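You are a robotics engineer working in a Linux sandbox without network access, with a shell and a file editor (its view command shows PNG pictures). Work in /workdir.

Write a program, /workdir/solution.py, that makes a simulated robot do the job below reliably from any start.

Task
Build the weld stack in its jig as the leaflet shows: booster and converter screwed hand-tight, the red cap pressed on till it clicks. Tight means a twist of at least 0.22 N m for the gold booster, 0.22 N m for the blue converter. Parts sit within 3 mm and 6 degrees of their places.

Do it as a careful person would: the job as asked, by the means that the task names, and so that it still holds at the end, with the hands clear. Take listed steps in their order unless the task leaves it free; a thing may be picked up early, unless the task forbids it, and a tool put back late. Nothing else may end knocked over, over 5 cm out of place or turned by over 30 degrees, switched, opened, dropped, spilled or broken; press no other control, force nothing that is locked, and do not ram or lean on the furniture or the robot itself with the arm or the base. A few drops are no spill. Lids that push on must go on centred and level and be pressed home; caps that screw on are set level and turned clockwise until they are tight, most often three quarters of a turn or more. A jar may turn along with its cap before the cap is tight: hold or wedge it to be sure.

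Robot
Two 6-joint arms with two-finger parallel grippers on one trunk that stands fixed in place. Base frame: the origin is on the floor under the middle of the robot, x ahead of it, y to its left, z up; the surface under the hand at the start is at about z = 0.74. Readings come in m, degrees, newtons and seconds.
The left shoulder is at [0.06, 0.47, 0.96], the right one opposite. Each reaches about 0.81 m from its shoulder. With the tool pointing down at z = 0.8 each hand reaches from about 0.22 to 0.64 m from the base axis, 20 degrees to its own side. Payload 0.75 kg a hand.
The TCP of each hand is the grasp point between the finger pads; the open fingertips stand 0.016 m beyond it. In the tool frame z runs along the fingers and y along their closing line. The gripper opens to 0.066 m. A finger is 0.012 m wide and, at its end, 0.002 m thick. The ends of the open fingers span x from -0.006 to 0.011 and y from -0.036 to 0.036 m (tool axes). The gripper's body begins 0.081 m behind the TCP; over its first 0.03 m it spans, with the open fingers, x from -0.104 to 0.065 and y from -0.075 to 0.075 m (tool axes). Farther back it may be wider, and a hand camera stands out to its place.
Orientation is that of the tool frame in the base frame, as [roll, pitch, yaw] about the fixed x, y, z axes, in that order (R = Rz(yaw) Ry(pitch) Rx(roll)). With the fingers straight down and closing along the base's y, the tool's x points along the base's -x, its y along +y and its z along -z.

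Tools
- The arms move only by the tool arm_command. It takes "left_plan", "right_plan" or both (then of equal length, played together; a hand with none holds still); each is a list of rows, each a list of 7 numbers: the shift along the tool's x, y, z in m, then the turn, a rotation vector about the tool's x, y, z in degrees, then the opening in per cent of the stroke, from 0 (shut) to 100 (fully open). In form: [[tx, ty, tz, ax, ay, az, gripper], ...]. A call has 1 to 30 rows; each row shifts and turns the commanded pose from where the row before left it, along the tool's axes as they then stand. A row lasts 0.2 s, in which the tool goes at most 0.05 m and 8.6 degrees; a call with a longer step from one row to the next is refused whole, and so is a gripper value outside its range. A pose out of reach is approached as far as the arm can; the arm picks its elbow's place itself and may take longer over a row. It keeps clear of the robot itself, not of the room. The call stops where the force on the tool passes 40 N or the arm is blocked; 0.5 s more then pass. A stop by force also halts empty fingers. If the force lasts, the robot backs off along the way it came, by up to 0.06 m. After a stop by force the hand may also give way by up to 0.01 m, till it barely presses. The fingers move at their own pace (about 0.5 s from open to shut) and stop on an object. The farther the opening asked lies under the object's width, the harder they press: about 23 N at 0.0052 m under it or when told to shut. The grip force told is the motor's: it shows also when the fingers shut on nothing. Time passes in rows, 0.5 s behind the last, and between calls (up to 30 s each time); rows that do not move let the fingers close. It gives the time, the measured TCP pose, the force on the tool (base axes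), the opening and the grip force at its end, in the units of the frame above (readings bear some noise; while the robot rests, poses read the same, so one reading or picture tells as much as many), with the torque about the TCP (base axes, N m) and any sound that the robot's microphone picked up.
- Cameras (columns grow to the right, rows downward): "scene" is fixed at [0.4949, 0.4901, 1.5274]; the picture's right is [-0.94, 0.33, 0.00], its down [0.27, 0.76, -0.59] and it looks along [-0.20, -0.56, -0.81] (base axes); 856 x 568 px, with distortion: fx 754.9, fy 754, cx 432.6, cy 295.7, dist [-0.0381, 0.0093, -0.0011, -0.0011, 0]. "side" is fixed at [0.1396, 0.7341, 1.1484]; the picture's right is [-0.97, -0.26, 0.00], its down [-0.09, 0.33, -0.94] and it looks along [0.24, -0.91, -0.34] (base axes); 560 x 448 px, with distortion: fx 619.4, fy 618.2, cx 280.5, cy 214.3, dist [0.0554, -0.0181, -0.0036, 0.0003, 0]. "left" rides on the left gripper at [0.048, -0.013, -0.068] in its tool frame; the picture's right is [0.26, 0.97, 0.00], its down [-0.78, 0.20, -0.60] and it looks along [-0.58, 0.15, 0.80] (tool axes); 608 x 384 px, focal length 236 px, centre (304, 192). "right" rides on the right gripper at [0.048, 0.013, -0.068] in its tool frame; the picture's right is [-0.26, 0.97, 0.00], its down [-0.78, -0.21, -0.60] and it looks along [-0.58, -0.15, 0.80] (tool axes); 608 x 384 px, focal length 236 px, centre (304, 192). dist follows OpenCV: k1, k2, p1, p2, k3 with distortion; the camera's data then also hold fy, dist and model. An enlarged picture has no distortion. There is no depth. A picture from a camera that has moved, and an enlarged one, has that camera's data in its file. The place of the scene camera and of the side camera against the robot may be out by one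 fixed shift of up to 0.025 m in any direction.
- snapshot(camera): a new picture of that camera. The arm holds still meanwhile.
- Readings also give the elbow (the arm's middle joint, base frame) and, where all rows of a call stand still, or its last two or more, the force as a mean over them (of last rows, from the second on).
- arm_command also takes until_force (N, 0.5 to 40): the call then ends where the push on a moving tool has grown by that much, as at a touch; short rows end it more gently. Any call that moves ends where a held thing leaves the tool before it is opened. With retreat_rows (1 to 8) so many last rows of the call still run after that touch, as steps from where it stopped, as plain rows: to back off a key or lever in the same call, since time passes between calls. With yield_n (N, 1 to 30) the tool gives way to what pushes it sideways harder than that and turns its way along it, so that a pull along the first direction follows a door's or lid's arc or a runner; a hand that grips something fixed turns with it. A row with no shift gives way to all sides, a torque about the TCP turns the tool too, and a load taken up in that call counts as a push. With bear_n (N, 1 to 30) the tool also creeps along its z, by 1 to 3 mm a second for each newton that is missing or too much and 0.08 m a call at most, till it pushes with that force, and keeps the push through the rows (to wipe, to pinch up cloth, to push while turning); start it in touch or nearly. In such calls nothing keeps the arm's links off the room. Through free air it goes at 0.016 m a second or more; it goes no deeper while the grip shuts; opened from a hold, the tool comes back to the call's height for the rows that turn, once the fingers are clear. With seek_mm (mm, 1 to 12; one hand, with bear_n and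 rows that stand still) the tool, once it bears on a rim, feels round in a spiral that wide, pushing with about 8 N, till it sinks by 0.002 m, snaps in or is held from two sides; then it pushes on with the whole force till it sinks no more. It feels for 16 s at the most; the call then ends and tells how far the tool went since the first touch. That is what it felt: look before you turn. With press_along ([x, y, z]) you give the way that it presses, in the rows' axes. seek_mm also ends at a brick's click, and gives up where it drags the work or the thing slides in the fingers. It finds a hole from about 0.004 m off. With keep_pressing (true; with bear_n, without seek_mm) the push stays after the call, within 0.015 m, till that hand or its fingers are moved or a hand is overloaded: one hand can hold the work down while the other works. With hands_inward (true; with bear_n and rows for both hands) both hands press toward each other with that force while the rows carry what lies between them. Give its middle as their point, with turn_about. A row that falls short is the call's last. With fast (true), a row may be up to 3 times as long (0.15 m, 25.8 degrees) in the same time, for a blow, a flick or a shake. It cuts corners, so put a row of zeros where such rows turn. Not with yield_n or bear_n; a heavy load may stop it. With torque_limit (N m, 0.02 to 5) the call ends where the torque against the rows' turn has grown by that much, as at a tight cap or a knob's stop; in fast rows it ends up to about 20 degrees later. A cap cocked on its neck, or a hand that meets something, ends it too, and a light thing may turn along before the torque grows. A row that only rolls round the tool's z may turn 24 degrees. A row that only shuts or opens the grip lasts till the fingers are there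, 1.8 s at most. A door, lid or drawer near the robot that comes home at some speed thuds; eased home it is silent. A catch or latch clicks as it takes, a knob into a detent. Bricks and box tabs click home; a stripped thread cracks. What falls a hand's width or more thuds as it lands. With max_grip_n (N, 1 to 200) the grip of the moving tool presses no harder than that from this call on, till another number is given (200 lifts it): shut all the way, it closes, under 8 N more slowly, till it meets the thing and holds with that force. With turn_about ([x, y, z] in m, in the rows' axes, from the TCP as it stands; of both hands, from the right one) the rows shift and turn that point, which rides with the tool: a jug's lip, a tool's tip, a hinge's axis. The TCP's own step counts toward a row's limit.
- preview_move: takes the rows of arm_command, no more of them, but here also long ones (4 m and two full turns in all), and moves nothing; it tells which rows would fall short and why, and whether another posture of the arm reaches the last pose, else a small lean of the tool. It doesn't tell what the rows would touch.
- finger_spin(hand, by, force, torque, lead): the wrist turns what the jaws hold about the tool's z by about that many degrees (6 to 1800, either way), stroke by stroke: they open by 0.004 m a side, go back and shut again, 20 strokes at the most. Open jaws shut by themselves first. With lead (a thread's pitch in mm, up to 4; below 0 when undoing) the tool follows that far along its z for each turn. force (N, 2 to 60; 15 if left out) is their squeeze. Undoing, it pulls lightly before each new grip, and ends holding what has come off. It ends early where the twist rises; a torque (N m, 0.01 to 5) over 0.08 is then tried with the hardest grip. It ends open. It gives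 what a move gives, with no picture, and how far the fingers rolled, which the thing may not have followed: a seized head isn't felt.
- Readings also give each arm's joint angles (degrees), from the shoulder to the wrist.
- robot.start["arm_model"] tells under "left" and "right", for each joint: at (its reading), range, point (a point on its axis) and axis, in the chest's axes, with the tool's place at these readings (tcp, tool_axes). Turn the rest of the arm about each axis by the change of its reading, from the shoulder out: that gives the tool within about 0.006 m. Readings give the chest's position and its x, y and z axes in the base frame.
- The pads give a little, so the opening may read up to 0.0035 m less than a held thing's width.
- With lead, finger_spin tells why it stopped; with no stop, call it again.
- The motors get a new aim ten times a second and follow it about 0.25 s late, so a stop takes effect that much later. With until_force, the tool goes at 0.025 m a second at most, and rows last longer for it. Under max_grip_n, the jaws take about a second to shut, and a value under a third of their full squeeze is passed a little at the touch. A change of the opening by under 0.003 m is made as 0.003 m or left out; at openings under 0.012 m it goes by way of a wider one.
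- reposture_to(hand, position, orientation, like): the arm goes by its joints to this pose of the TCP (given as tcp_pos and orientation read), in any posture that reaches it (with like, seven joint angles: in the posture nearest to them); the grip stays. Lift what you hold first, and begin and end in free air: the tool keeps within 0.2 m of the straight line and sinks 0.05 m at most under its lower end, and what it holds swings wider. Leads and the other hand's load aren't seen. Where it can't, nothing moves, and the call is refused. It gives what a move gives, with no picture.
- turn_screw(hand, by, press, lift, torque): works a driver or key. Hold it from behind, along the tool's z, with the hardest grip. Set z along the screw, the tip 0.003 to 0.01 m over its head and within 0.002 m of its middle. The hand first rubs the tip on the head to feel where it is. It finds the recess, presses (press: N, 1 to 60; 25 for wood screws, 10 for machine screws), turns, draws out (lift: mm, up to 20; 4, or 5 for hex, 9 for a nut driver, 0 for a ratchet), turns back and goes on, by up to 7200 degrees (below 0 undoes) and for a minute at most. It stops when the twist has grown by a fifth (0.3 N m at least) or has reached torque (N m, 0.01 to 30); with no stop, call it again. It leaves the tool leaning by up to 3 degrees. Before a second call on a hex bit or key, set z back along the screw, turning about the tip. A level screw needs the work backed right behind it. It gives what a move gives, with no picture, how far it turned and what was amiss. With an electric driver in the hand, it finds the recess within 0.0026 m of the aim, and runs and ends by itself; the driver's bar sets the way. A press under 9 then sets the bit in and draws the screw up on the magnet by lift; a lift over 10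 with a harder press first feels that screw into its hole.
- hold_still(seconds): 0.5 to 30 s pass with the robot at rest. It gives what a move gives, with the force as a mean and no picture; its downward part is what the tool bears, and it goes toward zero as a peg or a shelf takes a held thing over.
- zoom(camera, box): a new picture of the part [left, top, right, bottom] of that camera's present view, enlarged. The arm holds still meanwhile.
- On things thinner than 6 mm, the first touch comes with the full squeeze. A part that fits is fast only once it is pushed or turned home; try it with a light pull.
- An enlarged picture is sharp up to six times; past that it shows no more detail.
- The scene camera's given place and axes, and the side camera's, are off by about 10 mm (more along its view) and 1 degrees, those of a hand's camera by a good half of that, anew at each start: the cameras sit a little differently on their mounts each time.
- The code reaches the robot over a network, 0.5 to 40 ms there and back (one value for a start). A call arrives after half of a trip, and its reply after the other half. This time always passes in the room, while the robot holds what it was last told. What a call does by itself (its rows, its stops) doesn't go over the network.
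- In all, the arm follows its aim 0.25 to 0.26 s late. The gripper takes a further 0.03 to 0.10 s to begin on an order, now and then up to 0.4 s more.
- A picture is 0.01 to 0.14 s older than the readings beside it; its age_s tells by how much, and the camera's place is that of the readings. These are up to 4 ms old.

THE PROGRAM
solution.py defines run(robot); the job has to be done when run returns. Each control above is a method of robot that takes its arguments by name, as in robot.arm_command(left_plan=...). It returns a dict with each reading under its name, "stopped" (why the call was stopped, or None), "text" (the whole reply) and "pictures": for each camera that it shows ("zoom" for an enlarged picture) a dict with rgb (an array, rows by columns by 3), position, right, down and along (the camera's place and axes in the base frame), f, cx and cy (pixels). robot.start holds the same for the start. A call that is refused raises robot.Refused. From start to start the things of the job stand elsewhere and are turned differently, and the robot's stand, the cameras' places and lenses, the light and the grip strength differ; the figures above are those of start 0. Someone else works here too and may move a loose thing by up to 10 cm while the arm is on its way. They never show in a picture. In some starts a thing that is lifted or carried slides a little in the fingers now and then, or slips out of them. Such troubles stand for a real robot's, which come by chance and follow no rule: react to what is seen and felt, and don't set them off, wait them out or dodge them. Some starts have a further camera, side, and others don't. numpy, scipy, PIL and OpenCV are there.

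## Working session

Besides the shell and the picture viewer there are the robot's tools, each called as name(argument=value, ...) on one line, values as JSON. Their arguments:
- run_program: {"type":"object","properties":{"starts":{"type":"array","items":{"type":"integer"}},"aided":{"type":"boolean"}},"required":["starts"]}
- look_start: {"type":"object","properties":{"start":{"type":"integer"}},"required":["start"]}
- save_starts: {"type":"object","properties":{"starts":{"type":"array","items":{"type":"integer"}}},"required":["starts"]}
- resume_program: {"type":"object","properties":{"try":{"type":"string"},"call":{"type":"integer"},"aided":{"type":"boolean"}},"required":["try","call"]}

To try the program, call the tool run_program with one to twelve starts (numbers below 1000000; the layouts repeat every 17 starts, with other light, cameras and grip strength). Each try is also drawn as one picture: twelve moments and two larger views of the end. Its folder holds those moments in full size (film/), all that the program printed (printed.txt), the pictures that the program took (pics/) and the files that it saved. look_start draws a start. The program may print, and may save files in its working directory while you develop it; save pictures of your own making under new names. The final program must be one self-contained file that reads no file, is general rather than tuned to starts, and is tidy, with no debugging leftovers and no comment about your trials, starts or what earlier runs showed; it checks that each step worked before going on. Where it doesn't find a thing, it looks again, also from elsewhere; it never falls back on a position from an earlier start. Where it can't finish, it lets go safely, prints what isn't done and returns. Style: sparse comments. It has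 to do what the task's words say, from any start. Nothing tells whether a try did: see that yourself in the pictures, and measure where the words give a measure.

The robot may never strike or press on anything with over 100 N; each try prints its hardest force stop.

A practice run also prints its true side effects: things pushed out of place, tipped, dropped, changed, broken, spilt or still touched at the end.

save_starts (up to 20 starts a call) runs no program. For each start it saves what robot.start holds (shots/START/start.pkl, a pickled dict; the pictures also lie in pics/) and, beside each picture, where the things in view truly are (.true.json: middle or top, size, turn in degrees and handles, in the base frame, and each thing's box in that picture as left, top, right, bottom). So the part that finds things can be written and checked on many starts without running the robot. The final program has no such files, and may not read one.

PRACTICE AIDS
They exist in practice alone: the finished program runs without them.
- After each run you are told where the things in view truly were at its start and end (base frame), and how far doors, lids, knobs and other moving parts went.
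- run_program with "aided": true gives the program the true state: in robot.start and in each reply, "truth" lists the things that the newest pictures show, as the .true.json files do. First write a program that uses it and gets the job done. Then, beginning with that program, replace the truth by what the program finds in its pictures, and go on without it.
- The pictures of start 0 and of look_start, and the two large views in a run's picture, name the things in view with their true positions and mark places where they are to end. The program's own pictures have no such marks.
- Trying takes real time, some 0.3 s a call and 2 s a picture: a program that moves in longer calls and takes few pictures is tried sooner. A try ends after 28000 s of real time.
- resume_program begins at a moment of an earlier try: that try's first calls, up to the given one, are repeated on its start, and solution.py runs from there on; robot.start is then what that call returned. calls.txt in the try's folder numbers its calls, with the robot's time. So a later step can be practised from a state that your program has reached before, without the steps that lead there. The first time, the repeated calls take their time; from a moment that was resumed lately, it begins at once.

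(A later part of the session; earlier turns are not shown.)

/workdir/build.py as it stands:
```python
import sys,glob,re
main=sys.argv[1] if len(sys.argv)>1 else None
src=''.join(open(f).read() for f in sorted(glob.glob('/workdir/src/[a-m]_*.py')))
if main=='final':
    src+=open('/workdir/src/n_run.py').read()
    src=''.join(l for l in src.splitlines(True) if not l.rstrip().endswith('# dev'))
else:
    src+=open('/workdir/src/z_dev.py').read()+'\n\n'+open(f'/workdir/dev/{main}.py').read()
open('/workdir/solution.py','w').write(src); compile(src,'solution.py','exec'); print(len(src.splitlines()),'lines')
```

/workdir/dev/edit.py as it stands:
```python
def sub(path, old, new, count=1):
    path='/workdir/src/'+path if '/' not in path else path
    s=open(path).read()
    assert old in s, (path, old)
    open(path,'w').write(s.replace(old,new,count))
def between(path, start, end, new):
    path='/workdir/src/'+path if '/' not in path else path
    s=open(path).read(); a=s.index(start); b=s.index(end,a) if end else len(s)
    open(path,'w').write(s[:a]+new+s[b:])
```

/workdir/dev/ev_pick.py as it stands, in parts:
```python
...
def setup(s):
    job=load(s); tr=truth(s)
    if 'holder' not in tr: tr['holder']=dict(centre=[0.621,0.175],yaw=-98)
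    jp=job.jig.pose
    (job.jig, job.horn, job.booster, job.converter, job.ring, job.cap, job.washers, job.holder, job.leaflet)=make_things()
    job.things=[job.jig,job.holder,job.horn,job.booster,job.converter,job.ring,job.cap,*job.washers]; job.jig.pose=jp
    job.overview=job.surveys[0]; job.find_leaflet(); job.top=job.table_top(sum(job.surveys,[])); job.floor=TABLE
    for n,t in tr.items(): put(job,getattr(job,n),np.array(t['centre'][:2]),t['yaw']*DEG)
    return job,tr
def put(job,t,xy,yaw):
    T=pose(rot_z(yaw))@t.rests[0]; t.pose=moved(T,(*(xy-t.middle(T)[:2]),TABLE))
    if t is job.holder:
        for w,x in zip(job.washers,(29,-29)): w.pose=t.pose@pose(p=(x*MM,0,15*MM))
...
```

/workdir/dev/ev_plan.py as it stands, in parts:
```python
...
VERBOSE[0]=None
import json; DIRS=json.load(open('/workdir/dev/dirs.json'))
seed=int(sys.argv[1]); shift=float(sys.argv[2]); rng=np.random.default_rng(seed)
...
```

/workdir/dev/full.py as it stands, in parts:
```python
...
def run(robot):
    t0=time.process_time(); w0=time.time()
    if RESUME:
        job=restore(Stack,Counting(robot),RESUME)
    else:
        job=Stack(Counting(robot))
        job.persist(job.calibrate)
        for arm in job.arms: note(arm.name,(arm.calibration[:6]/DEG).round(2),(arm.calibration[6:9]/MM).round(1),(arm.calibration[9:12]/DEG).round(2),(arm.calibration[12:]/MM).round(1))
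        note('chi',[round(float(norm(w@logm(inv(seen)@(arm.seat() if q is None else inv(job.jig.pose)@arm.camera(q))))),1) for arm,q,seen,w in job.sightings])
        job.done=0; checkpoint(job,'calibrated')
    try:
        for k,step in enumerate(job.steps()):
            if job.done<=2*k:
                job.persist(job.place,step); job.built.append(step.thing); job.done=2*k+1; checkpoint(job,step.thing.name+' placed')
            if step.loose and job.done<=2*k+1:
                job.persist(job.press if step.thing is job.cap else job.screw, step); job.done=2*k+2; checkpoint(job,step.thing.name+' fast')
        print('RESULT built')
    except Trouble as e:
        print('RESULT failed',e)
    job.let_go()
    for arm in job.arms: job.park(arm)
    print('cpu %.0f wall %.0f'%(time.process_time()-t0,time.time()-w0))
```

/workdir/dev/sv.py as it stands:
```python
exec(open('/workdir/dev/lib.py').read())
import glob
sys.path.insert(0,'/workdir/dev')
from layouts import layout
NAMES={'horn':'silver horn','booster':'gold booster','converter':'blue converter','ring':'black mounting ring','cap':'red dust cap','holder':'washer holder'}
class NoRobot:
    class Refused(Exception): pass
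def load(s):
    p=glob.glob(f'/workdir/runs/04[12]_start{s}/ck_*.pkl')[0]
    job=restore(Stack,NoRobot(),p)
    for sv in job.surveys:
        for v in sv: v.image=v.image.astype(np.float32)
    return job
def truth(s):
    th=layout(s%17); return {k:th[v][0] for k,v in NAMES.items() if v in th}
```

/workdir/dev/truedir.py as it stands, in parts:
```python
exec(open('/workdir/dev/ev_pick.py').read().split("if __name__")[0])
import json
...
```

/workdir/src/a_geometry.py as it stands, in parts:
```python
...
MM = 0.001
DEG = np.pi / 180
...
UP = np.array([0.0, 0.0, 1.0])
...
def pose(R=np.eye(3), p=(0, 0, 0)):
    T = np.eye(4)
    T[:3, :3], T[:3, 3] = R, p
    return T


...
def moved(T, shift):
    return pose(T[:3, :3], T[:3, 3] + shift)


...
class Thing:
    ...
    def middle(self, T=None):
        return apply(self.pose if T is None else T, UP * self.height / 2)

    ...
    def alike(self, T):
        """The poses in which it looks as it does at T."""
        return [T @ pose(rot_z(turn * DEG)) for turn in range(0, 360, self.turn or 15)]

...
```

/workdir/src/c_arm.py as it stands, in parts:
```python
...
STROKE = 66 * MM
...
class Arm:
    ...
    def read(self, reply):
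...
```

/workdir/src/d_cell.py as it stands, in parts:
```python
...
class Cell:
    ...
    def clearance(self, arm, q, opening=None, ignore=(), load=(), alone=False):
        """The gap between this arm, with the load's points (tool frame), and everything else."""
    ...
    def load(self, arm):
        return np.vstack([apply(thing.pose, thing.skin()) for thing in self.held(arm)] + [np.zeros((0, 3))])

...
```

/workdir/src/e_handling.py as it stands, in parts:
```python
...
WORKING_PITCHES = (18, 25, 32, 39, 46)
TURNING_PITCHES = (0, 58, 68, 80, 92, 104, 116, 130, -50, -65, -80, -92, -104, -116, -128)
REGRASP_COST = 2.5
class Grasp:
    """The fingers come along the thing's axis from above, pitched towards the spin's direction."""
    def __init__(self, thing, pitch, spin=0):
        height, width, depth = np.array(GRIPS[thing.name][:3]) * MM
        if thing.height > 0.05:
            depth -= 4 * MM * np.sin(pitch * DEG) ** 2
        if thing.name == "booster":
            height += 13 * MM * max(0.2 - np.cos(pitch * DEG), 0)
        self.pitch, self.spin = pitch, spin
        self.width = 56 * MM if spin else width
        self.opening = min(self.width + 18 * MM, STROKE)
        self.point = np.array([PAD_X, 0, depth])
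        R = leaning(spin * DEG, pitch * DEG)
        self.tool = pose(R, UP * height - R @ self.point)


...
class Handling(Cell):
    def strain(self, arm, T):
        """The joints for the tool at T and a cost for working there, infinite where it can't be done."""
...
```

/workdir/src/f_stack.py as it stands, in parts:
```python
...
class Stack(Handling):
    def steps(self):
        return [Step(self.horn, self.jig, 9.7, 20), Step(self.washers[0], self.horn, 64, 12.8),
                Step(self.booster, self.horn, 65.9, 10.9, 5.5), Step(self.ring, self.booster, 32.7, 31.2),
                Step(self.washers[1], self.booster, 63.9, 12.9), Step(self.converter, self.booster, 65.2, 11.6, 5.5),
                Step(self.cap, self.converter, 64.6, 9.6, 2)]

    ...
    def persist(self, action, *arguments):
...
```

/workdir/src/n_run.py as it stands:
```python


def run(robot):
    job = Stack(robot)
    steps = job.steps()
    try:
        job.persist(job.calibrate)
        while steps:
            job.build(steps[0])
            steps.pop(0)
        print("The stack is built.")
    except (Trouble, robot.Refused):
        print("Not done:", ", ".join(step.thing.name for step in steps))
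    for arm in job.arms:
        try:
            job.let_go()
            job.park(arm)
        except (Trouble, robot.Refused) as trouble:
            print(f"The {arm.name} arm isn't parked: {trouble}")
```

View /tmp/mont.png

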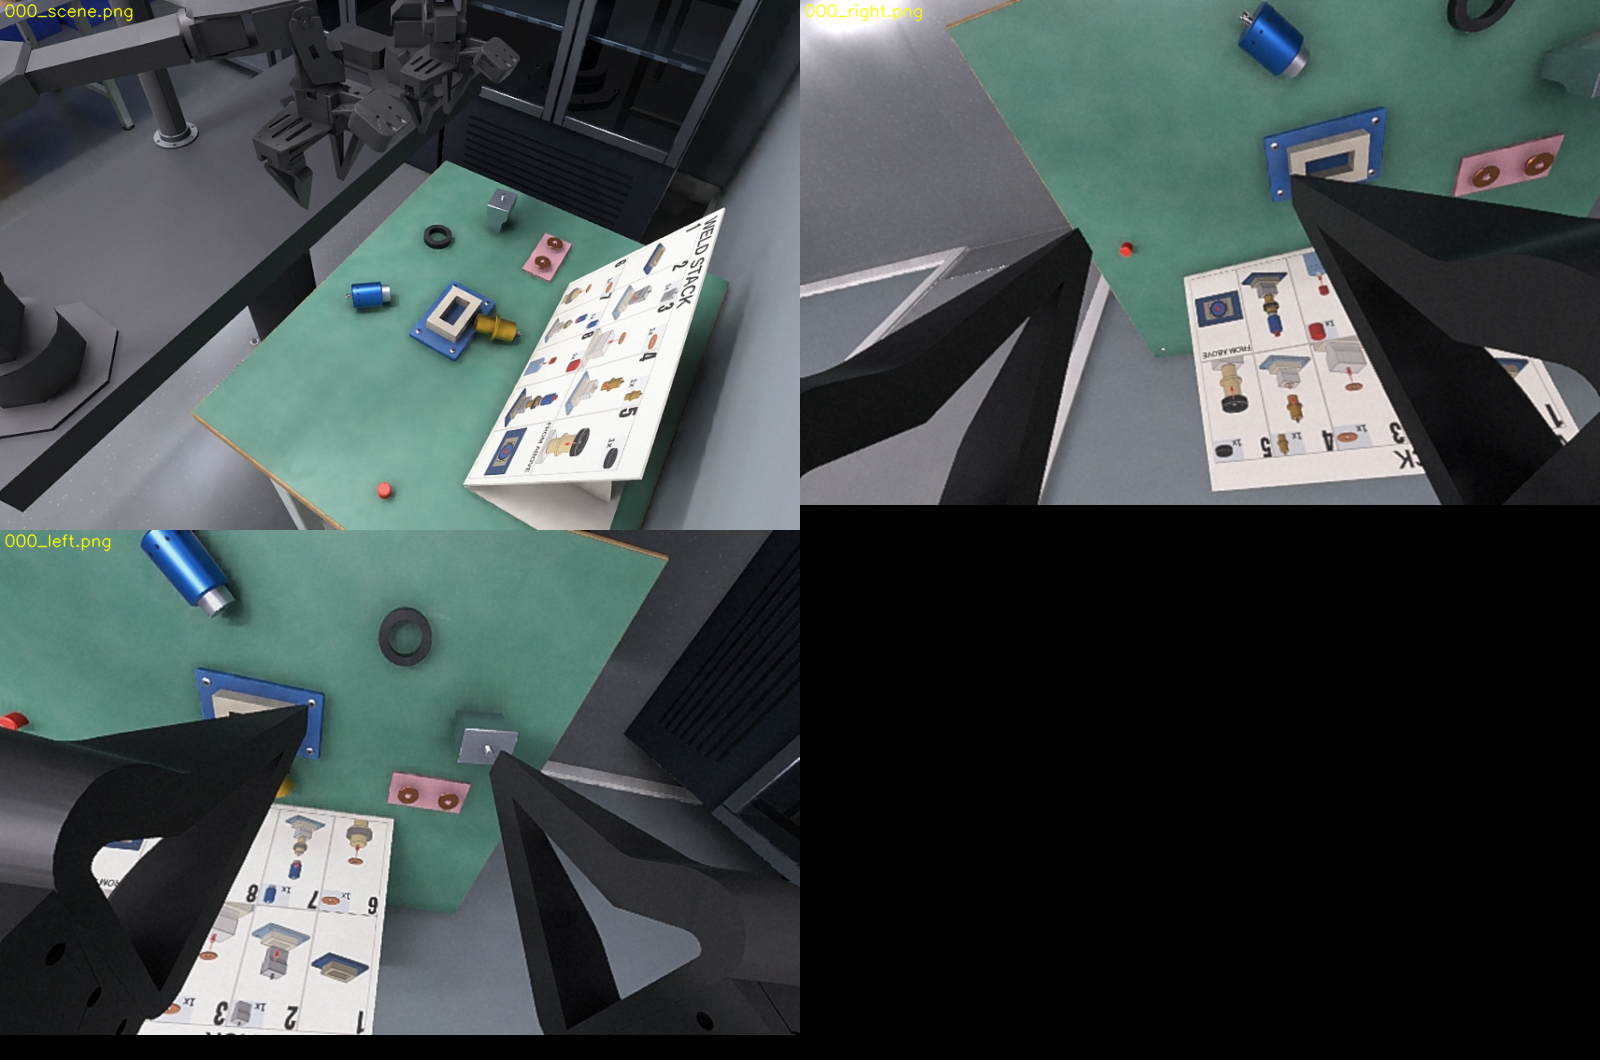

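```bash
cd /workdir && cat > /tmp/l6.py <<'E'
__name__='x'
exec(open('/workdir/dev/ev_pick.py').read())
import json; DIRS=json.load(open('/workdir/dev/dirs.json'))
for s,name in ((23,'booster'),(25,'booster'),(29,'booster'),(30,'converter')):
  job,tr=setup(s); t=getattr(job,name); put(job,t,np.array(tr[name]['centre'][:2]),DIRS[str(s)][name])
  print(s,name,t.middle(),t.pose[:3,2])
  for arm in job.arms:
    for p in list(range(-150,-40,8))+list(range(40,150,8)):
        g=Grasp(t,p); rows=[]
        for S in t.alike(t.pose):
            tool=S@g.tool
            if tool[2,2]<-0.3 and abs(tool[2,1])<0.55:
                q,c=job.strain(arm,tool)
                if q is None: continue
                cl=[]
                for sh in (0*UP,-tool[:3,2]*0.055,UP*.04):
                    q2,c2=job.strain(arm,moved(tool,sh)); cl.append(job.clearance(arm,q2,g.opening,[t],alone=True)/MM if q2 is not None else -99)
                rows.append((round(min(cl),1),round(c,1),round(tool[2,1],2),(q/DEG).round().astype(int).tolist(),np.round(cl,1)))
        if rows: print(' ',arm.name,p,*max(rows,key=lambda r:r[0]))
E
python3 /tmp/l6.py
```

```text
23 booster [0.54   0.005  0.7606] [ 0.895   0.3964 -0.2045]
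  right -150 -8.6 3.0 0.0 [49, 62, 59, -53, 24, -109] [-8.6 10.7  8.2]
  right -142 -1.8 2.9 0.0 [48, 63, 51, -29, 32, -134] [-1.8 25.8 25.4]
  right -134 0.8 3.5 -0.25 [44, 63, 49, 1, 33, -152] [ 0.8 40.  38.8]
  right -126 -4.8 6.1 -0.49 [39, 65, 45, -152, -38, 12] [-4.8 39.5 35.2]
  right 128 -4.9 3.2 0.49 [39, 65, 45, 28, 38, 12] [-4.9 38.8 35.1]
  right 136 0.9 2.6 0.25 [44, 63, 49, -1, 32, 30] [ 0.9 38.6 40.9]
  right 144 -10.3 2.8 0.25 [45, 61, 58, -18, 19, 46] [-10.3  29.3  29.7]
  left -134 -5.0 2.6 0.49 [50, 63, 53, -43, 41, -60] [-5.  12.6 21. ]
  left -126 -4.8 2.2 0.49 [48, 61, 54, -29, 37, -73] [-4.8 19.4 24.9]
  left -118 -4.6 2.1 0.49 [45, 60, 54, -13, 36, -89] [-4.6 25.7 27.5]
  left -110 -4.2 2.2 0.49 [42, 61, 51, 3, 39, -105] [-4.2 31.3 29.9]
  left -102 -3.8 2.8 0.49 [40, 63, 47, 16, 45, -117] [-3.8 34.  31.5]
  left 104 -3.7 2.7 -0.49 [40, 63, 47, 13, 44, 65] [-3.7 33.5 33.7]
  left 112 -4.3 2.1 -0.49 [42, 61, 51, 0, 39, 78] [-4.3 30.1 32.9]
  left 120 -4.7 2.1 -0.49 [45, 60, 54, -16, 36, 93] [-4.7 24.9 31. ]
  left 128 -4.9 2.3 -0.49 [48, 61, 54, -33, 38, 109] [-4.9 18.9 28.1]
  left 136 -4.8 2.8 -0.49 [50, 63, 53, -46, 42, 122] [-4.8 12.2 24.2]
25 booster [ 0.576  -0.104   0.7606] [-0.4923  0.8461 -0.2045]
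  right -134 -10.6 2.3 0.49 [28, 62, 56, 43, 50, 45] [-10.6  11.4   9.4]
  right -126 -4.8 1.7 0.49 [30, 58, 62, 36, 42, 51] [-4.8 35.3 27. ]
  right -118 1.0 3.3 0.25 [33, 64, 43, 14, 60, 80] [ 1.  44.  35.9]
  right -110 1.4 2.9 0.25 [36, 63, 44, 4, 58, 88] [ 1.4 49.1 41.4]
  right -102 2.0 3.0 0.25 [38, 63, 44, -6, 59, 96] [ 2.  46.9 42. ]
  right -94 1.6 3.4 0.25 [41, 64, 42, -16, 61, 103] [ 1.6 44.9 41.6]
  right -86 -4.1 1.6 0.49 [44, 56, 65, -40, 37, 126] [-4.1 25.  33.4]
  right -78 -3.8 2.0 0.49 [47, 58, 61, -49, 45, 135] [-3.8 23.7 31.4]
  right -70 -3.6 2.8 0.49 [49, 62, 56, -56, 53, 140] [-3.6 24.8 29.6]
  right 72 -3.7 2.5 -0.49 [49, 62, 56, -54, 52, -41] [-3.7 25.1 29.5]
  right 80 -3.9 1.8 -0.49 [47, 58, 61, -47, 43, -47] [-3.9 23.9 31. ]
  right 88 -4.1 1.4 -0.49 [44, 56, 65, -37, 36, -56] [-4.1 24.9 33. ]
  right 96 1.7 3.3 -0.25 [41, 64, 42, -14, 60, -78] [ 1.7 45.  41.7]
  right 104 1.9 3.0 -0.25 [38, 63, 44, -4, 58, -85] [ 1.9 47.1 41.9]
  right 112 1.2 3.0 -0.25 [36, 63, 44, 6, 58, -93] [ 1.2 49.4 41.2]
  right 120 0.9 3.3 -0.25 [33, 64, 43, 16, 60, -101] [ 0.9 51.4 40.9]
  right 128 -4.9 1.9 -0.49 [30, 58, 62, 38, 44, -131] [-4.9 38.8 35.1]
  right 136 -4.8 2.6 -0.49 [28, 62, 56, 45, 52, -136] [-4.8 35.6 35.2]
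29 booster [ 0.55   -0.057   0.7606] [ 0.8178 -0.538  -0.2045]
  right -142 -17.6 2.7 -0.49 [51, 63, 56, -58, 47, -42] [-17.6  17.2  13.8]
  right -134 -5.8 2.0 -0.49 [49, 59, 60, -50, 39, -49] [-5.8 26.5 31.7]
  right -126 0.8 3.6 -0.25 [47, 65, 42, -27, 56, -81] [ 0.8 41.3 40.8]
  right -118 1.0 3.6 -0.25 [44, 65, 41, -17, 56, -89] [ 1.  45.3 41. ]
  right -110 1.4 4.0 -0.25 [42, 66, 38, -6, 58, -97] [ 1.4 49.  41.4]
  right -102 -3.8 1.5 -0.49 [38, 56, 61, 13, 33, -110] [-3.8 41.8 36.2]
  right -94 -4.1 1.8 -0.49 [35, 58, 58, 25, 39, -122] [-4.1 43.2 35.9]
  right -86 -4.1 2.4 -0.49 [33, 61, 53, 34, 47, -130] [-4.1 41.3 35.9]
  right -78 -3.8 3.7 -0.49 [30, 66, 45, 40, 57, -133] [-3.8 34.8 36.2]
  right 80 -19.1 3.5 0.49 [30, 66, 45, 38, 55, 48] [-19.1   3.2   0.9]
  right 88 -4.1 2.2 0.49 [33, 61, 52, 32, 46, 52] [-4.1 26.9 18.1]
  right 96 -4.0 1.6 0.49 [35, 58, 58, 23, 38, 60] [-4.  43.5 36. ]
  right 104 -3.7 1.4 0.49 [38, 56, 61, 10, 32, 72] [-3.7 40.9 36.3]
  right 112 1.2 4.0 0.25 [42, 66, 38, -8, 58, 84] [ 1.2 48.1 41.2]
  right 120 0.9 3.6 0.25 [44, 65, 41, -19, 56, 92] [ 0.9 44.3 40.9]
  right 128 0.8 3.7 0.25 [47, 65, 42, -29, 56, 101] [ 0.8 40.3 40.8]
  right 136 -4.8 2.3 0.49 [49, 59, 60, -52, 40, 133] [-4.8 25.5 35.2]
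  right 144 -4.7 3.0 0.49 [51, 63, 56, -59, 48, 139] [-4.7 18.6 30.8]
30 converter [ 0.393  -0.161   0.7607] [-0.3427 -0.9395  0.    ]
  right -134 -99 3.5 -0.26 [54, 65, 50, -27, 103, -8] [  0.4 -99.   34.5]
  right -126 3.6 1.6 -0.26 [54, 58, 62, -25, 91, -6] [ 3.6 33.2 40.7]
  right -118 3.2 0.7 -0.26 [54, 51, 72, -25, 79, -5] [ 3.2 38.  40.1]
  right -110 3.0 0.3 -0.26 [53, 46, 81, -25, 68, -4] [ 3.  43.6 39.2]
  right -102 3.1 0.1 -0.26 [53, 40, 90, -25, 56, -4] [ 3.1 45.2 38.4]
  right -94 3.5 0.1 -0.26 [52, 36, 98, -25, 45, -3] [ 3.5 42.5 37.9]
  right -86 3.5 0.1 -0.26 [50, 32, 105, -25, 33, -3] [ 3.5 39.8 37.7]
  right -78 3.1 0.7 -0.26 [49, 30, 112, -26, 21, -4] [ 3.1 35.3 38. ]
  right -70 0.7 0.7 0.0 [40, 30, 112, 23, 21, -54] [ 0.7 41.4 32. ]
  right -62 0.4 1.4 0.0 [38, 29, 117, 53, 16, -85] [ 0.4 36.5 32.8]
  right -54 -0.5 1.3 0.0 [35, 29, 122, -90, -23, 57] [-0.5 31.  34. ]
  right -46 0.0 0.5 0.0 [33, 31, 125, -68, -31, 33] [ 0.  25.5 34.5]
  right 40 -8.9 2.1 0.0 [31, 34, 128, -59, -40, -159] [-8.9 19.2 26.4]
  right 48 -0.9 1.0 0.0 [33, 31, 125, -70, -29, -145] [-0.9 25.6 31.8]
  right 56 -0.4 1.6 0.0 [35, 29, 122, 85, 17, 62] [-0.4 31.  33.6]
  right 64 0.6 1.4 0.0 [38, 29, 117, 47, 16, 101] [ 0.6 37.1 32.6]
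  right 72 3.0 4.0 0.26 [47, 28, 117, 152, -15, -3] [ 3.  28.3 32.5]
  right 80 3.2 3.4 0.26 [49, 30, 111, 153, -28, -3] [ 3.2 35.3 35.9]
  right 88 3.6 3.3 0.26 [50, 33, 105, 154, -40, -3] [ 3.6 40.5 37.7]
  right 96 3.4 3.4 0.26 [52, 36, 98, 155, -51, -3] [ 3.4 43.1 38. ]
  right 104 3.1 3.5 0.26 [53, 40, 90, 155, -63, -4] [ 3.1 45.9 38.6]
  right 112 3.1 3.7 0.26 [53, 46, 81, 155, -74, -4] [ 3.1 42.8 39.4]
  right 120 3.3 4.8 0.26 [54, 51, 72, 155, -86, -5] [ 3.3 38.9 40.4]
  right 128 -0.0 4.3 0.0 [50, 60, 55, -17, 98, 162] [-0.  25.2 34.7]
```

```bash
cd /workdir && cat > /tmp/e.py <<'E'
exec(open('/workdir/dev/edit.py').read())
sub('e_handling.py','TURNING_PITCHES = (0, 58, 68, 80, 92, 104, 116, 130, -50, -65, -80, -92, -104, -116, -128)','TURNING_PITCHES = (0, 58, 68, 80, 92, 104, 116, 128, 137, -50, -65, -80, -92, -104, -116, -128, -137)')
sub('e_handling.py','depth -= 4 * MM * np.sin(pitch * DEG) ** 2','depth -= 2 * MM * np.sin(pitch * DEG) ** 2')
sub('e_handling.py','self.opening = min(self.width + 18 * MM, STROKE)','self.opening = min(self.width + (18 if pitch in WORKING_PITCHES else 14) * MM, STROKE)')
sub('a_geometry.py','range(0, 360, self.turn or 15)','range(0, 360, self.turn or 10)')
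sub('n_run.py','''        job.persist(job.calibrate)
''','''        job.persist(job.calibrate)
        job.persist(job.make_room, steps)
''')
sub('/workdir/dev/full.py','''    try:
        for k,step''','''    try:
        if job.done==0: job.persist(job.make_room,job.steps())
        for k,step''')
E
python3 /tmp/e.py; (python3 dev/ev_plan.py 0 0 17 18 19 20 21 22 23 24 > /tmp/p1.txt &) ; python3 dev/ev_plan.py 0 0 25 26 27 28 29 30 31 32 33 > /tmp/p2.txt; sleep 5; cat /tmp/p1.txt /tmp/p2.txt
```

```text
17 horn r32(0.4,0.9)|firs l25(1.2,0.4)|boos r68(1.8,0.2) r25(0.2,0.1) [r32 90]|ring l25(1.8,0.2)|seco l25(0.6,0.1)|conv r46(1.5,0.3) [r32 90]|cap r25(1.4,0.1) [r25] 5s
18 horn l46(0.8,2.6)|firs l32(0.6,0.9)|boos r104(0.5,0.2) r68(0.2,0.2) r32(0.4,0.1) [r32 90]|ring r25(1.9,0.4)|seco l32(0.6,0.4)|conv l116(1.0,0.6) l46(0.8,0.2) [r32 90]|cap r32(1.7,0.0) [r32] 11s
19 horn r39s(2.0,0.7)|firs r39(3.2,0.6)|boos l104(0.2,0.3) l68(0.4,0.7) r18(0.0,0.0) [r18 90]|ring r18(1.5,0.0)|seco l46(1.6,1.1)|conv r80(0.4,0.0) r46(0.5,0.5) [r18 90]|cap r18(1.1,0.0) [r18] 11s
20 horn r39s(2.6,1.1)|firs l25(0.5,0.4)|boos r68(0.4,0.2) r25(0.3,0.0) [l32 90]|ring l25(1.8,0.2)|seco l25(0.5,0.1)|conv r46(3.6,0.4) [l32 90]|cap r25(1.6,0.0) [r25] 10s
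21 horn l32(0.8,1.3)|firs l25(0.5,0.3)|boos l137(2.1,0.9) l68(0.3,0.2) l25(0.1,0.1) [l32 90]|ring l25(1.9,0.1)|seco l25(0.4,0.1)|conv r46(3.1,0.3) [l32 90]|cap r46(2.0,0.1) [l32] 7s
22 horn r18(0.6,0.4)|firs l18(0.2,0.3)|boos r68(1.6,0.4) r18(0.1,0.0) [r25 90]|ring l18(1.6,0.1)|seco l18(0.2,0.0)|conv r46(2.4,0.4) [r25 90]|cap r18(1.3,0.0) [r18] 5s
23 EARLY boos r-137|horn l32(0.7,1.2)|firs l25(0.3,0.5)|boos r-104(0.2,0.4) r68(0.2,0.1) r25(0.2,0.0) [r32 90]|ring l25(1.8,0.2)|seco l25(0.4,0.2)|conv r-92(0.1,0.3) r46(0.7,0.3) [l32 90]|cap r25(1.3,0.1) [r25] 13s
24 horn r25s(0.5,0.5)|firs l25(0.4,0.1)|boos r104(0.1,0.1) r68(0.3,0.1) r18(0.0,0.0) [r25 90]|ring l18(1.5,0.1)|seco l18(0.3,0.1)|conv r-80(0.1,0.2) r46(0.9,0.4) [r25 90]|cap r18(2.3,0.0) [r18] 12s
25 EARLY boos r104|horn r32s(0.7,0.6)|firs r32(2.0,0.4)|boos r68(3.2,0.2) r18(0.0,0.0) [r18 90]|ring r18(1.3,0.0)|seco r39(3.9,0.4)|conv r46(1.0,0.5) [r25 90]|cap r18(1.3,0.0) [r18] 6s
26 EARLY conv r58|horn r18(0.2,0.2)|firs r25(1.0,0.2)|boos r92(0.6,0.1) r68(0.1,0.2) r18(0.1,0.0) [r18 90]|ring r25(2.5,0.1)|seco r32(1.7,0.3)|conv r18(0.1,0.0) [r18 90]|cap r18(1.3,0.0) [r18] 10s
27 horn r18s(0.0,0.1)|firs l39(1.7,2.7)|boos r68(1.0,0.2) r18(0.1,0.0) [r18 90]|ring r32(3.2,0.2)|seco l46(1.6,0.9)|conv r-116(0.9,0.3) r46(0.7,0.5) [r25 90]|cap r18(1.2,0.0) [r18] 7s
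28 horn l46(1.3,1.4)|firs l32(1.4,0.3)|boos r116(0.6,0.5) r68(0.2,0.2) r25(0.3,0.0) [r32 90]|ring l25(1.8,0.2)|seco l32(1.1,0.0)|conv r46(2.5,0.3) [l32 90]|cap r25(1.3,0.1) [r25] 8s
29 horn l32(0.5,1.2)|firs l32(1.3,0.3)|boos r104(6.1,0.1) r68(0.2,0.7) r25(0.4,0.0) [r25 90]|ring l25(1.7,0.2)|seco l25(0.6,0.2)|conv r80(0.8,0.0) r46(0.6,0.4) [r32 90]|cap r25(1.4,0.0) [r25] 13s
30 EARLY ring r32|horn r18s(0.2,0.1)|firs l46(1.3,2.2)|boos r68(0.4,0.2) r18(0.1,0.0) [r18 90]|ring r18(1.3,0.0)|seco l46(1.2,0.9)|conv r-92(0.9,0.5) r46(0.6,0.5) [r18 90]|cap r39(2.8,0.2) [r18] 8s
31 horn r25(0.7,1.0)|firs l25(0.5,0.4)|boos r68(1.9,0.1) r25(0.2,0.0) [r32 90]|ring r25(1.7,0.0)|seco l25(0.5,0.1)|conv r-116(2.6,0.3) r46(0.7,0.3) [l32 90]|cap l25(2.0,0.3) [r25] 10s
32 horn r32s(0.8,0.7)|firs l39(1.4,1.7)|boos r68(1.5,0.2) r25(0.1,0.0) [r32 90]|ring l46(2.3,1.0)|seco l39(1.2,1.0)|conv r-65(1.7,0.6) r46(0.8,0.3) [r32 90]|cap r25(1.4,0.0) [r25] 7s
33 horn l32(0.5,1.1)|firs l25(0.6,0.7)|boos r-116(0.5,0.4) r68(0.3,0.9) r18(0.3,0.0) [r18 90]|ring l32(2.2,0.1)|seco l32(0.6,0.0)|conv r92(0.9,1.5) r46(0.7,0.5) [r25 90]|cap r18(1.2,0.0) [r18] 13s
```

```bash
cd /workdir && python3 build.py full
```

```text
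1847 lines
```

run_program(starts=[35,37,38,40,42,46], aided=true)

```text
start 35: the program ran to its end; ended at 1658 s after 1253 calls; force stops 0; side effects: none; picture: runs/043_start35/film.png
truly, at the start (base frame, m): silver horn middle [0.443, 0.291, 0.778], turned 54.0 degrees; copper washer middle [0.536, 0.268, 0.756], turned -88.0 degrees; black mounting ring middle [0.406, -0.009, 0.747], turned -139.0 degrees; copper washer middle [0.538, 0.21, 0.756], turned -88.0 degrees; gold booster middle [0.503, -0.21, 0.761], turned -4.0 degrees; blue converter middle [0.575, 0.137, 0.761], turned 62.0 degrees; red dust cap middle [0.455, -0.106, 0.748], turned -8.0 degrees; washer holder middle [0.537, 0.239, 0.749], turned -88.0 degrees
truly, at the end (base frame, m): silver horn middle [0.515, -0.01, 0.788], turned 90.0 degrees; copper washer middle [0.515, -0.009, 0.815], turned -69.0 degrees; black mounting ring middle [0.516, -0.01, 0.856], turned 176.0 degrees; copper washer middle [0.516, -0.009, 0.88], turned -81.0 degrees; gold booster middle [0.515, -0.01, 0.854], turned 160.0 degrees; blue converter middle [0.515, -0.01, 0.918], turned -37.0 degrees; red dust cap middle [0.515, -0.01, 0.953], turned -55.0 degrees
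RESULT built
cpu 45 wall 1487

start 37: the program ran to its end; ended at 1568 s after 1232 calls; force stops 0; side effects: none; picture: runs/043_start37/film.png
truly, at the start (base frame, m): silver horn middle [0.584, -0.058, 0.778], turned -91.0 degrees; copper washer middle [0.477, 0.273, 0.756], turned -110.0 degrees; black mounting ring middle [0.338, 0.213, 0.747], turned 124.0 degrees; copper washer middle [0.456, 0.219, 0.756], turned -110.0 degrees; gold booster middle [0.352, -0.142, 0.761], turned -53.0 degrees; blue converter middle [0.499, -0.2, 0.761], turned 19.0 degrees; red dust cap middle [0.302, -0.235, 0.748], turned -47.0 degrees; washer holder middle [0.467, 0.246, 0.749], turned -110.0 degrees; leaflet middle [0.726, -0.034, 0.873], turned -92.0 degrees
truly, at the end (base frame, m): silver horn middle [0.465, -0.01, 0.788], turned -91.0 degrees; copper washer middle [0.465, -0.01, 0.815], turned -86.0 degrees; black mounting ring middle [0.465, -0.01, 0.856], turned -159.0 degrees; copper washer middle [0.465, -0.01, 0.88], turned -80.0 degrees; gold booster middle [0.465, -0.01, 0.854], turned -177.0 degrees; blue converter middle [0.465, -0.01, 0.918], turned 174.0 degrees; red dust cap middle [0.465, -0.01, 0.953], turned -146.0 degrees
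RESULT built
cpu 42 wall 1425

start 38: the program ran to its end; ended at 1786 s after 1360 calls; force stops 0; side effects: none; picture: runs/043_start38/film.png
truly, at the start (base frame, m): silver horn middle [0.352, 0.149, 0.778], turned 86.0 degrees; copper washer middle [0.493, 0.271, 0.756], turned -123.0 degrees; black mounting ring middle [0.344, 0.336, 0.747], turned -3.0 degrees; copper washer middle [0.462, 0.222, 0.756], turned -123.0 degrees; gold booster middle [0.586, 0.131, 0.761], turned -3.0 degrees; blue converter middle [0.506, -0.244, 0.761], turned 43.0 degrees; red dust cap middle [0.38, -0.088, 0.748], turned -142.0 degrees; washer holder middle [0.478, 0.246, 0.749], turned -123.0 degrees; leaflet middle [0.74, 0.025, 0.873], turned -88.0 degrees
truly, at the end (base frame, m): silver horn middle [0.515, 0.04, 0.788], turned 89.0 degrees; copper washer middle [0.515, 0.04, 0.815], turned 158.0 degrees; black mounting ring middle [0.516, 0.04, 0.856], turned -133.0 degrees; copper washer middle [0.515, 0.04, 0.88], turned 163.0 degrees; gold booster middle [0.515, 0.04, 0.854], turned 113.0 degrees; blue converter middle [0.515, 0.04, 0.918], turned -163.0 degrees; red dust cap middle [0.515, 0.04, 0.953], turned -154.0 degrees
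Trouble: the horn isn't where it was
RESULT built
cpu 45 wall 1606

start 40: the program ran to its end; ended at 1978 s after 1501 calls; force stops 0; side effects: none; picture: runs/043_start40/film.png
truly, at the start (base frame, m): silver horn middle [0.417, 0.245, 0.778], turned 98.0 degrees; copper washer middle [0.536, 0.244, 0.756], turned -88.0 degrees; black mounting ring middle [0.341, 0.138, 0.747], turned 149.0 degrees; copper washer middle [0.538, 0.186, 0.756], turned -88.0 degrees; gold booster middle [0.54, 0.005, 0.761], turned 23.0 degrees; blue converter middle [0.323, -0.061, 0.761], turned 42.0 degrees; red dust cap middle [0.536, -0.309, 0.748], turned 108.0 degrees; leaflet middle [0.704, -0.027, 0.873], turned -87.0 degrees
truly, at the end (base frame, m): silver horn middle [0.465, -0.009, 0.788], turned 90.0 degrees; copper washer middle [0.465, -0.009, 0.815], turned -81.0 degrees; black mounting ring middle [0.465, -0.01, 0.856], turned -141.0 degrees; copper washer middle [0.465, -0.01, 0.88], turned -88.0 degrees; gold booster middle [0.465, -0.009, 0.854], turned -48.0 degrees; blue converter middle [0.465, -0.009, 0.918], turned 118.0 degrees; red dust cap middle [0.465, -0.009, 0.953], turned -169.0 degrees
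Trouble: the booster isn't between the fingers
Trouble: the booster isn't between the fingers
Trouble: the booster isn't between the fingers
Trouble: the right arm was stopped: stopped (right hand): the held thing left the tool; the commanded pose is now the measured one
Trouble: the converter isn't where it was
RESULT built
cpu 62 wall 1654

start 42: the program ran to its end; ended at 2063 s after 1575 calls; force stops 0; side effects: none; picture: runs/043_start42/film.png
truly, at the start (base frame, m): silver horn middle [0.335, 0.103, 0.778], turned 173.0 degrees; copper washer middle [0.465, 0.099, 0.756], turned -85.0 degrees; black mounting ring middle [0.35, -0.049, 0.747], turned 147.0 degrees; copper washer middle [0.471, 0.042, 0.756], turned -85.0 degrees; gold booster middle [0.576, -0.104, 0.761], turned 120.0 degrees; blue converter middle [0.29, -0.144, 0.761], turned 125.0 degrees; red dust cap middle [0.305, -0.247, 0.748], turned 32.0 degrees; washer holder middle [0.468, 0.071, 0.749], turned -85.0 degrees; leaflet middle [0.733, -0.121, 0.873], turned -90.0 degrees
truly, at the end (base frame, m): silver horn middle [0.465, -0.16, 0.788], turned 89.0 degrees; copper washer middle [0.464, -0.16, 0.815], turned -35.0 degrees; black mounting ring middle [0.465, -0.16, 0.856], turned 84.0 degrees; copper washer middle [0.465, -0.16, 0.88], turned -82.0 degrees; gold booster middle [0.465, -0.16, 0.854], turned -117.0 degrees; blue converter middle [0.465, -0.16, 0.918], turned -76.0 degrees; red dust cap middle [0.465, -0.16, 0.953], turned -70.0 degrees
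Trouble: the right arm was stopped: stopped (right hand): the held thing left the tool; the commanded pose is now the measured one
Trouble: the first washer doesn't go on
RESULT built
cpu 51 wall 1921

start 46: the program ran to its end; ended at 1671 s after 1259 calls; force stops 0; side effects: none; picture: runs/043_start46/film.png
truly, at the start (base frame, m): silver horn middle [0.433, 0.172, 0.778], turned -100.0 degrees; copper washer middle [0.548, 0.132, 0.756], turned -87.0 degrees; black mounting ring middle [0.312, 0.062, 0.747], turned -103.0 degrees; copper washer middle [0.552, 0.074, 0.756], turned -87.0 degrees; gold booster middle [0.55, -0.057, 0.761], turned -38.0 degrees; blue converter middle [0.521, -0.208, 0.761], turned -55.0 degrees; red dust cap middle [0.466, -0.288, 0.748], turned 125.0 degrees; washer holder middle [0.55, 0.103, 0.749], turned -87.0 degrees
truly, at the end (base frame, m): silver horn middle [0.466, -0.009, 0.788], turned -90.0 degrees; copper washer middle [0.465, -0.009, 0.815], turned -99.0 degrees; black mounting ring middle [0.466, -0.009, 0.856], turned -48.0 degrees; copper washer middle [0.466, -0.009, 0.88], turned -103.0 degrees; gold booster middle [0.466, -0.009, 0.854], turned 171.0 degrees; blue converter middle [0.466, -0.009, 0.918], turned 180.0 degrees; red dust cap middle [0.466, -0.009, 0.953], turned 73.0 degrees
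RESULT built
cpu 49 wall 1481
```

```bash
cd /workdir && cp -r src src_bak_043; for s in 38 40 42; do echo == $s; grep -n -B7 -A4 TROUBLE runs/043_start$s/log.txt | cut -c1-200; done
```

```text
== 38
29-[86 92s] inspect horn colour 0.62 | horn 0.75
30-[89 95s] inspect cap colour 0.96 | cap 0.62
31-[92 98s] inspect booster colour 0.98 | booster 0.76
32-[95 101s] inspect converter colour 0.82 | converter 0.72
33-[102 108s] scene | jig 0.76
34-[102 108s] plan horn cost 2.1 take 0.8 left 32 0 True [0.5102 0.0393 0.7497] [0. 0. 1.]
35-[106 114s] before horn | horn 0.23
36:[106 114s] TROUBLE the horn isn't where it was
37-[116 126s] scene | jig 0.76
38-[119 129s] inspect horn colour 0.70 | horn 0.76
39-[119 129s] plan horn cost 2.1 take 0.5 left 25 0 True [0.5102 0.0393 0.7497] [0. 0. 1.]
40-[123 133s] before horn | horn 0.73
== 40
29-[86 94s] inspect horn colour 0.62 | horn 0.73
30-[89 97s] inspect cap colour 0.96 | cap 0.62
31-[92 101s] inspect booster colour 0.98 | booster 0.76
32-[95 104s] inspect converter colour 0.85 | converter 0.73
33-[95 104s] aside booster 8.4
34-[100 112s] before booster | booster 0.73
35-[116 133s] short 0.4 miss [-0.   0.3 -0.4  0.1 -0.1 -0.1]
36:[119 135s] TROUBLE the booster isn't between the fingers
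37-[132 152s] scene | jig 0.74
38-[132 152s] aside booster 8.4
39-[136 160s] before booster | booster 0.73
40-[154 182s] short 0.3 miss [ 0.3  0.3 -0.3 -0.3 -0.3  0.1]
41:[157 185s] TROUBLE the booster isn't between the fingers
42-[170 202s] scene | jig 0.74
43-[170 202s] aside booster 8.9
44-[174 210s] before booster | booster 0.71
45-[191 231s] short 0.2 miss [ 0.3 -0.6 -0.2 -0.2  0.  -0.1]
46:[194 234s] TROUBLE the booster isn't between the fingers
47-[207 251s] scene | jig 0.74
48-[207 251s] aside booster 12.6
49-[211 259s] before booster | booster 0.68
50-[227 280s] short -0.2 miss [ 0.2 -0.3  0.2 -0.1  0.  -0.1]
--
93-[478 586s] short -0.8 miss [ 1.5 -0.4  0.9 -0.2  0.3 -0.2]
94-[486 596s] held booster | booster 0.66
95-[486 596s] in hand moved [ 0.1 -0.8 -1.1  0.1  1.  -0.5]
96-[512 626s] scene | jig 0.71
97-[512 626s] plan booster cost 3.3 take 0.4 right 68 0 False [ 0.51 -0.2   0.74] [0. 0. 1.]
98-[516 633s] before booster | booster 0.69
99-[531 652s] short 0.0 miss [-0.5  1.4 -0.1 -0.6 -0.2 -0.5]
100:[536 659s] TROUBLE the right arm was stopped: stopped (right hand): the held thing left the tool; the commanded pose is now the measured one
101-[550 677s] scene | jig 0.71
102-[553 680s] inspect booster colour 0.73 | booster 0.70
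103-[553 680s] plan booster cost 5.5 take 2.6 right 68 0 False [ 0.51 -0.2   0.74] [0. 0. 1.]
104-[557 686s] before booster | booster 0.70
--
170-[1040 1335s] before converter | converter 0.69
171-[1058 1358s] short -2.1 miss [ 1.1 -0.3  2.1  0.4  0.9  0.1]
172-[1067 1369s] held converter | converter 0.67
173-[1067 1369s] in hand moved [ 0.1 -0.2 -0.  -0.   0.3  0.2]
174-[1090 1397s] scene | jig 0.70
175-[1090 1397s] plan converter cost 1.1 take 0.8 right 46 0 True [ 0.4702 -0.0118  0.8808] [0. 0. 1.]
176-[1094 1402s] before converter | converter 0.13
177:[1094 1402s] TROUBLE the converter isn't where it was
178-[1104 1414s] scene | jig 0.71
179-[1107 1417s] inspect converter colour 0.81 | converter 0.66
180-[1107 1417s] plan converter cost 1.8 take 1.4 right 46 0 True [ 0.4702 -0.0118  0.8808] [0. 0. 1.]
181-[1111 1422s] before converter | converter 0.71
== 42
29-[83 89s] inspect horn colour 0.71 | horn 0.78
30-[86 92s] inspect cap colour 0.96 | cap 0.66
31-[89 96s] inspect booster colour 0.92 | booster 0.66
32-[92 99s] inspect converter colour 0.71 | converter 0.69
33-[92 99s] aside booster 7.6
34-[97 108s] before booster | booster 0.77
35-[116 133s] short -0.9 miss [-0.1 -0.   0.9  0.2  0.3 -0.1]
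36:[121 140s] TROUBLE the right arm was stopped: stopped (right hand): the held thing left the tool; the commanded pose is now the measured one
37-[135 157s] scene | jig 0.77
38-[138 161s] inspect booster colour 0.98 | booster 0.75
39-[144 166s] scene | jig 0.77
40-[144 166s] plan horn cost 1.6 take 0.8 right 32 90 True [ 0.4665 -0.159   0.7497] [0. 0. 1.]
--
134-[501 603s] held first washer | jig 0.34 first washer 0.75 horn 0.72
135-[501 603s] in hand moved [ 0.3  0.  -0.1  0.   0.  -0. ]
136-[513 619s] miss [-0.  0.]
137-[513 619s] at [-0.4 -0.3 13.1] [-0.74 -0.57  1.11]
138-[513 619s] at [-0.4 -0.3 13.1] [-0.74 -0.57  1.11]
139-[518 626s] at [ 0.4  0.2 12.2] [-0.63 -1.39  4.38]
140-[518 626s] at [ 0.4  0.2 12.2] [-0.63 -1.39  4.38]
141:[519 627s] TROUBLE the first washer doesn't go on
142-[557 679s] gauge first washer | jig 0.77 first washer 0.28 horn 0.67 ; jig 0.75 first washer 0.31 horn 0.70
143-[557 679s] measured [0.02 0.24 0.14] lean 1.5 [ 0.4668 -0.1582  0.8149]
144-[563 684s] scene | jig 0.76
145-[566 687s] inspect holder colour 0.96 | holder 0.67
```

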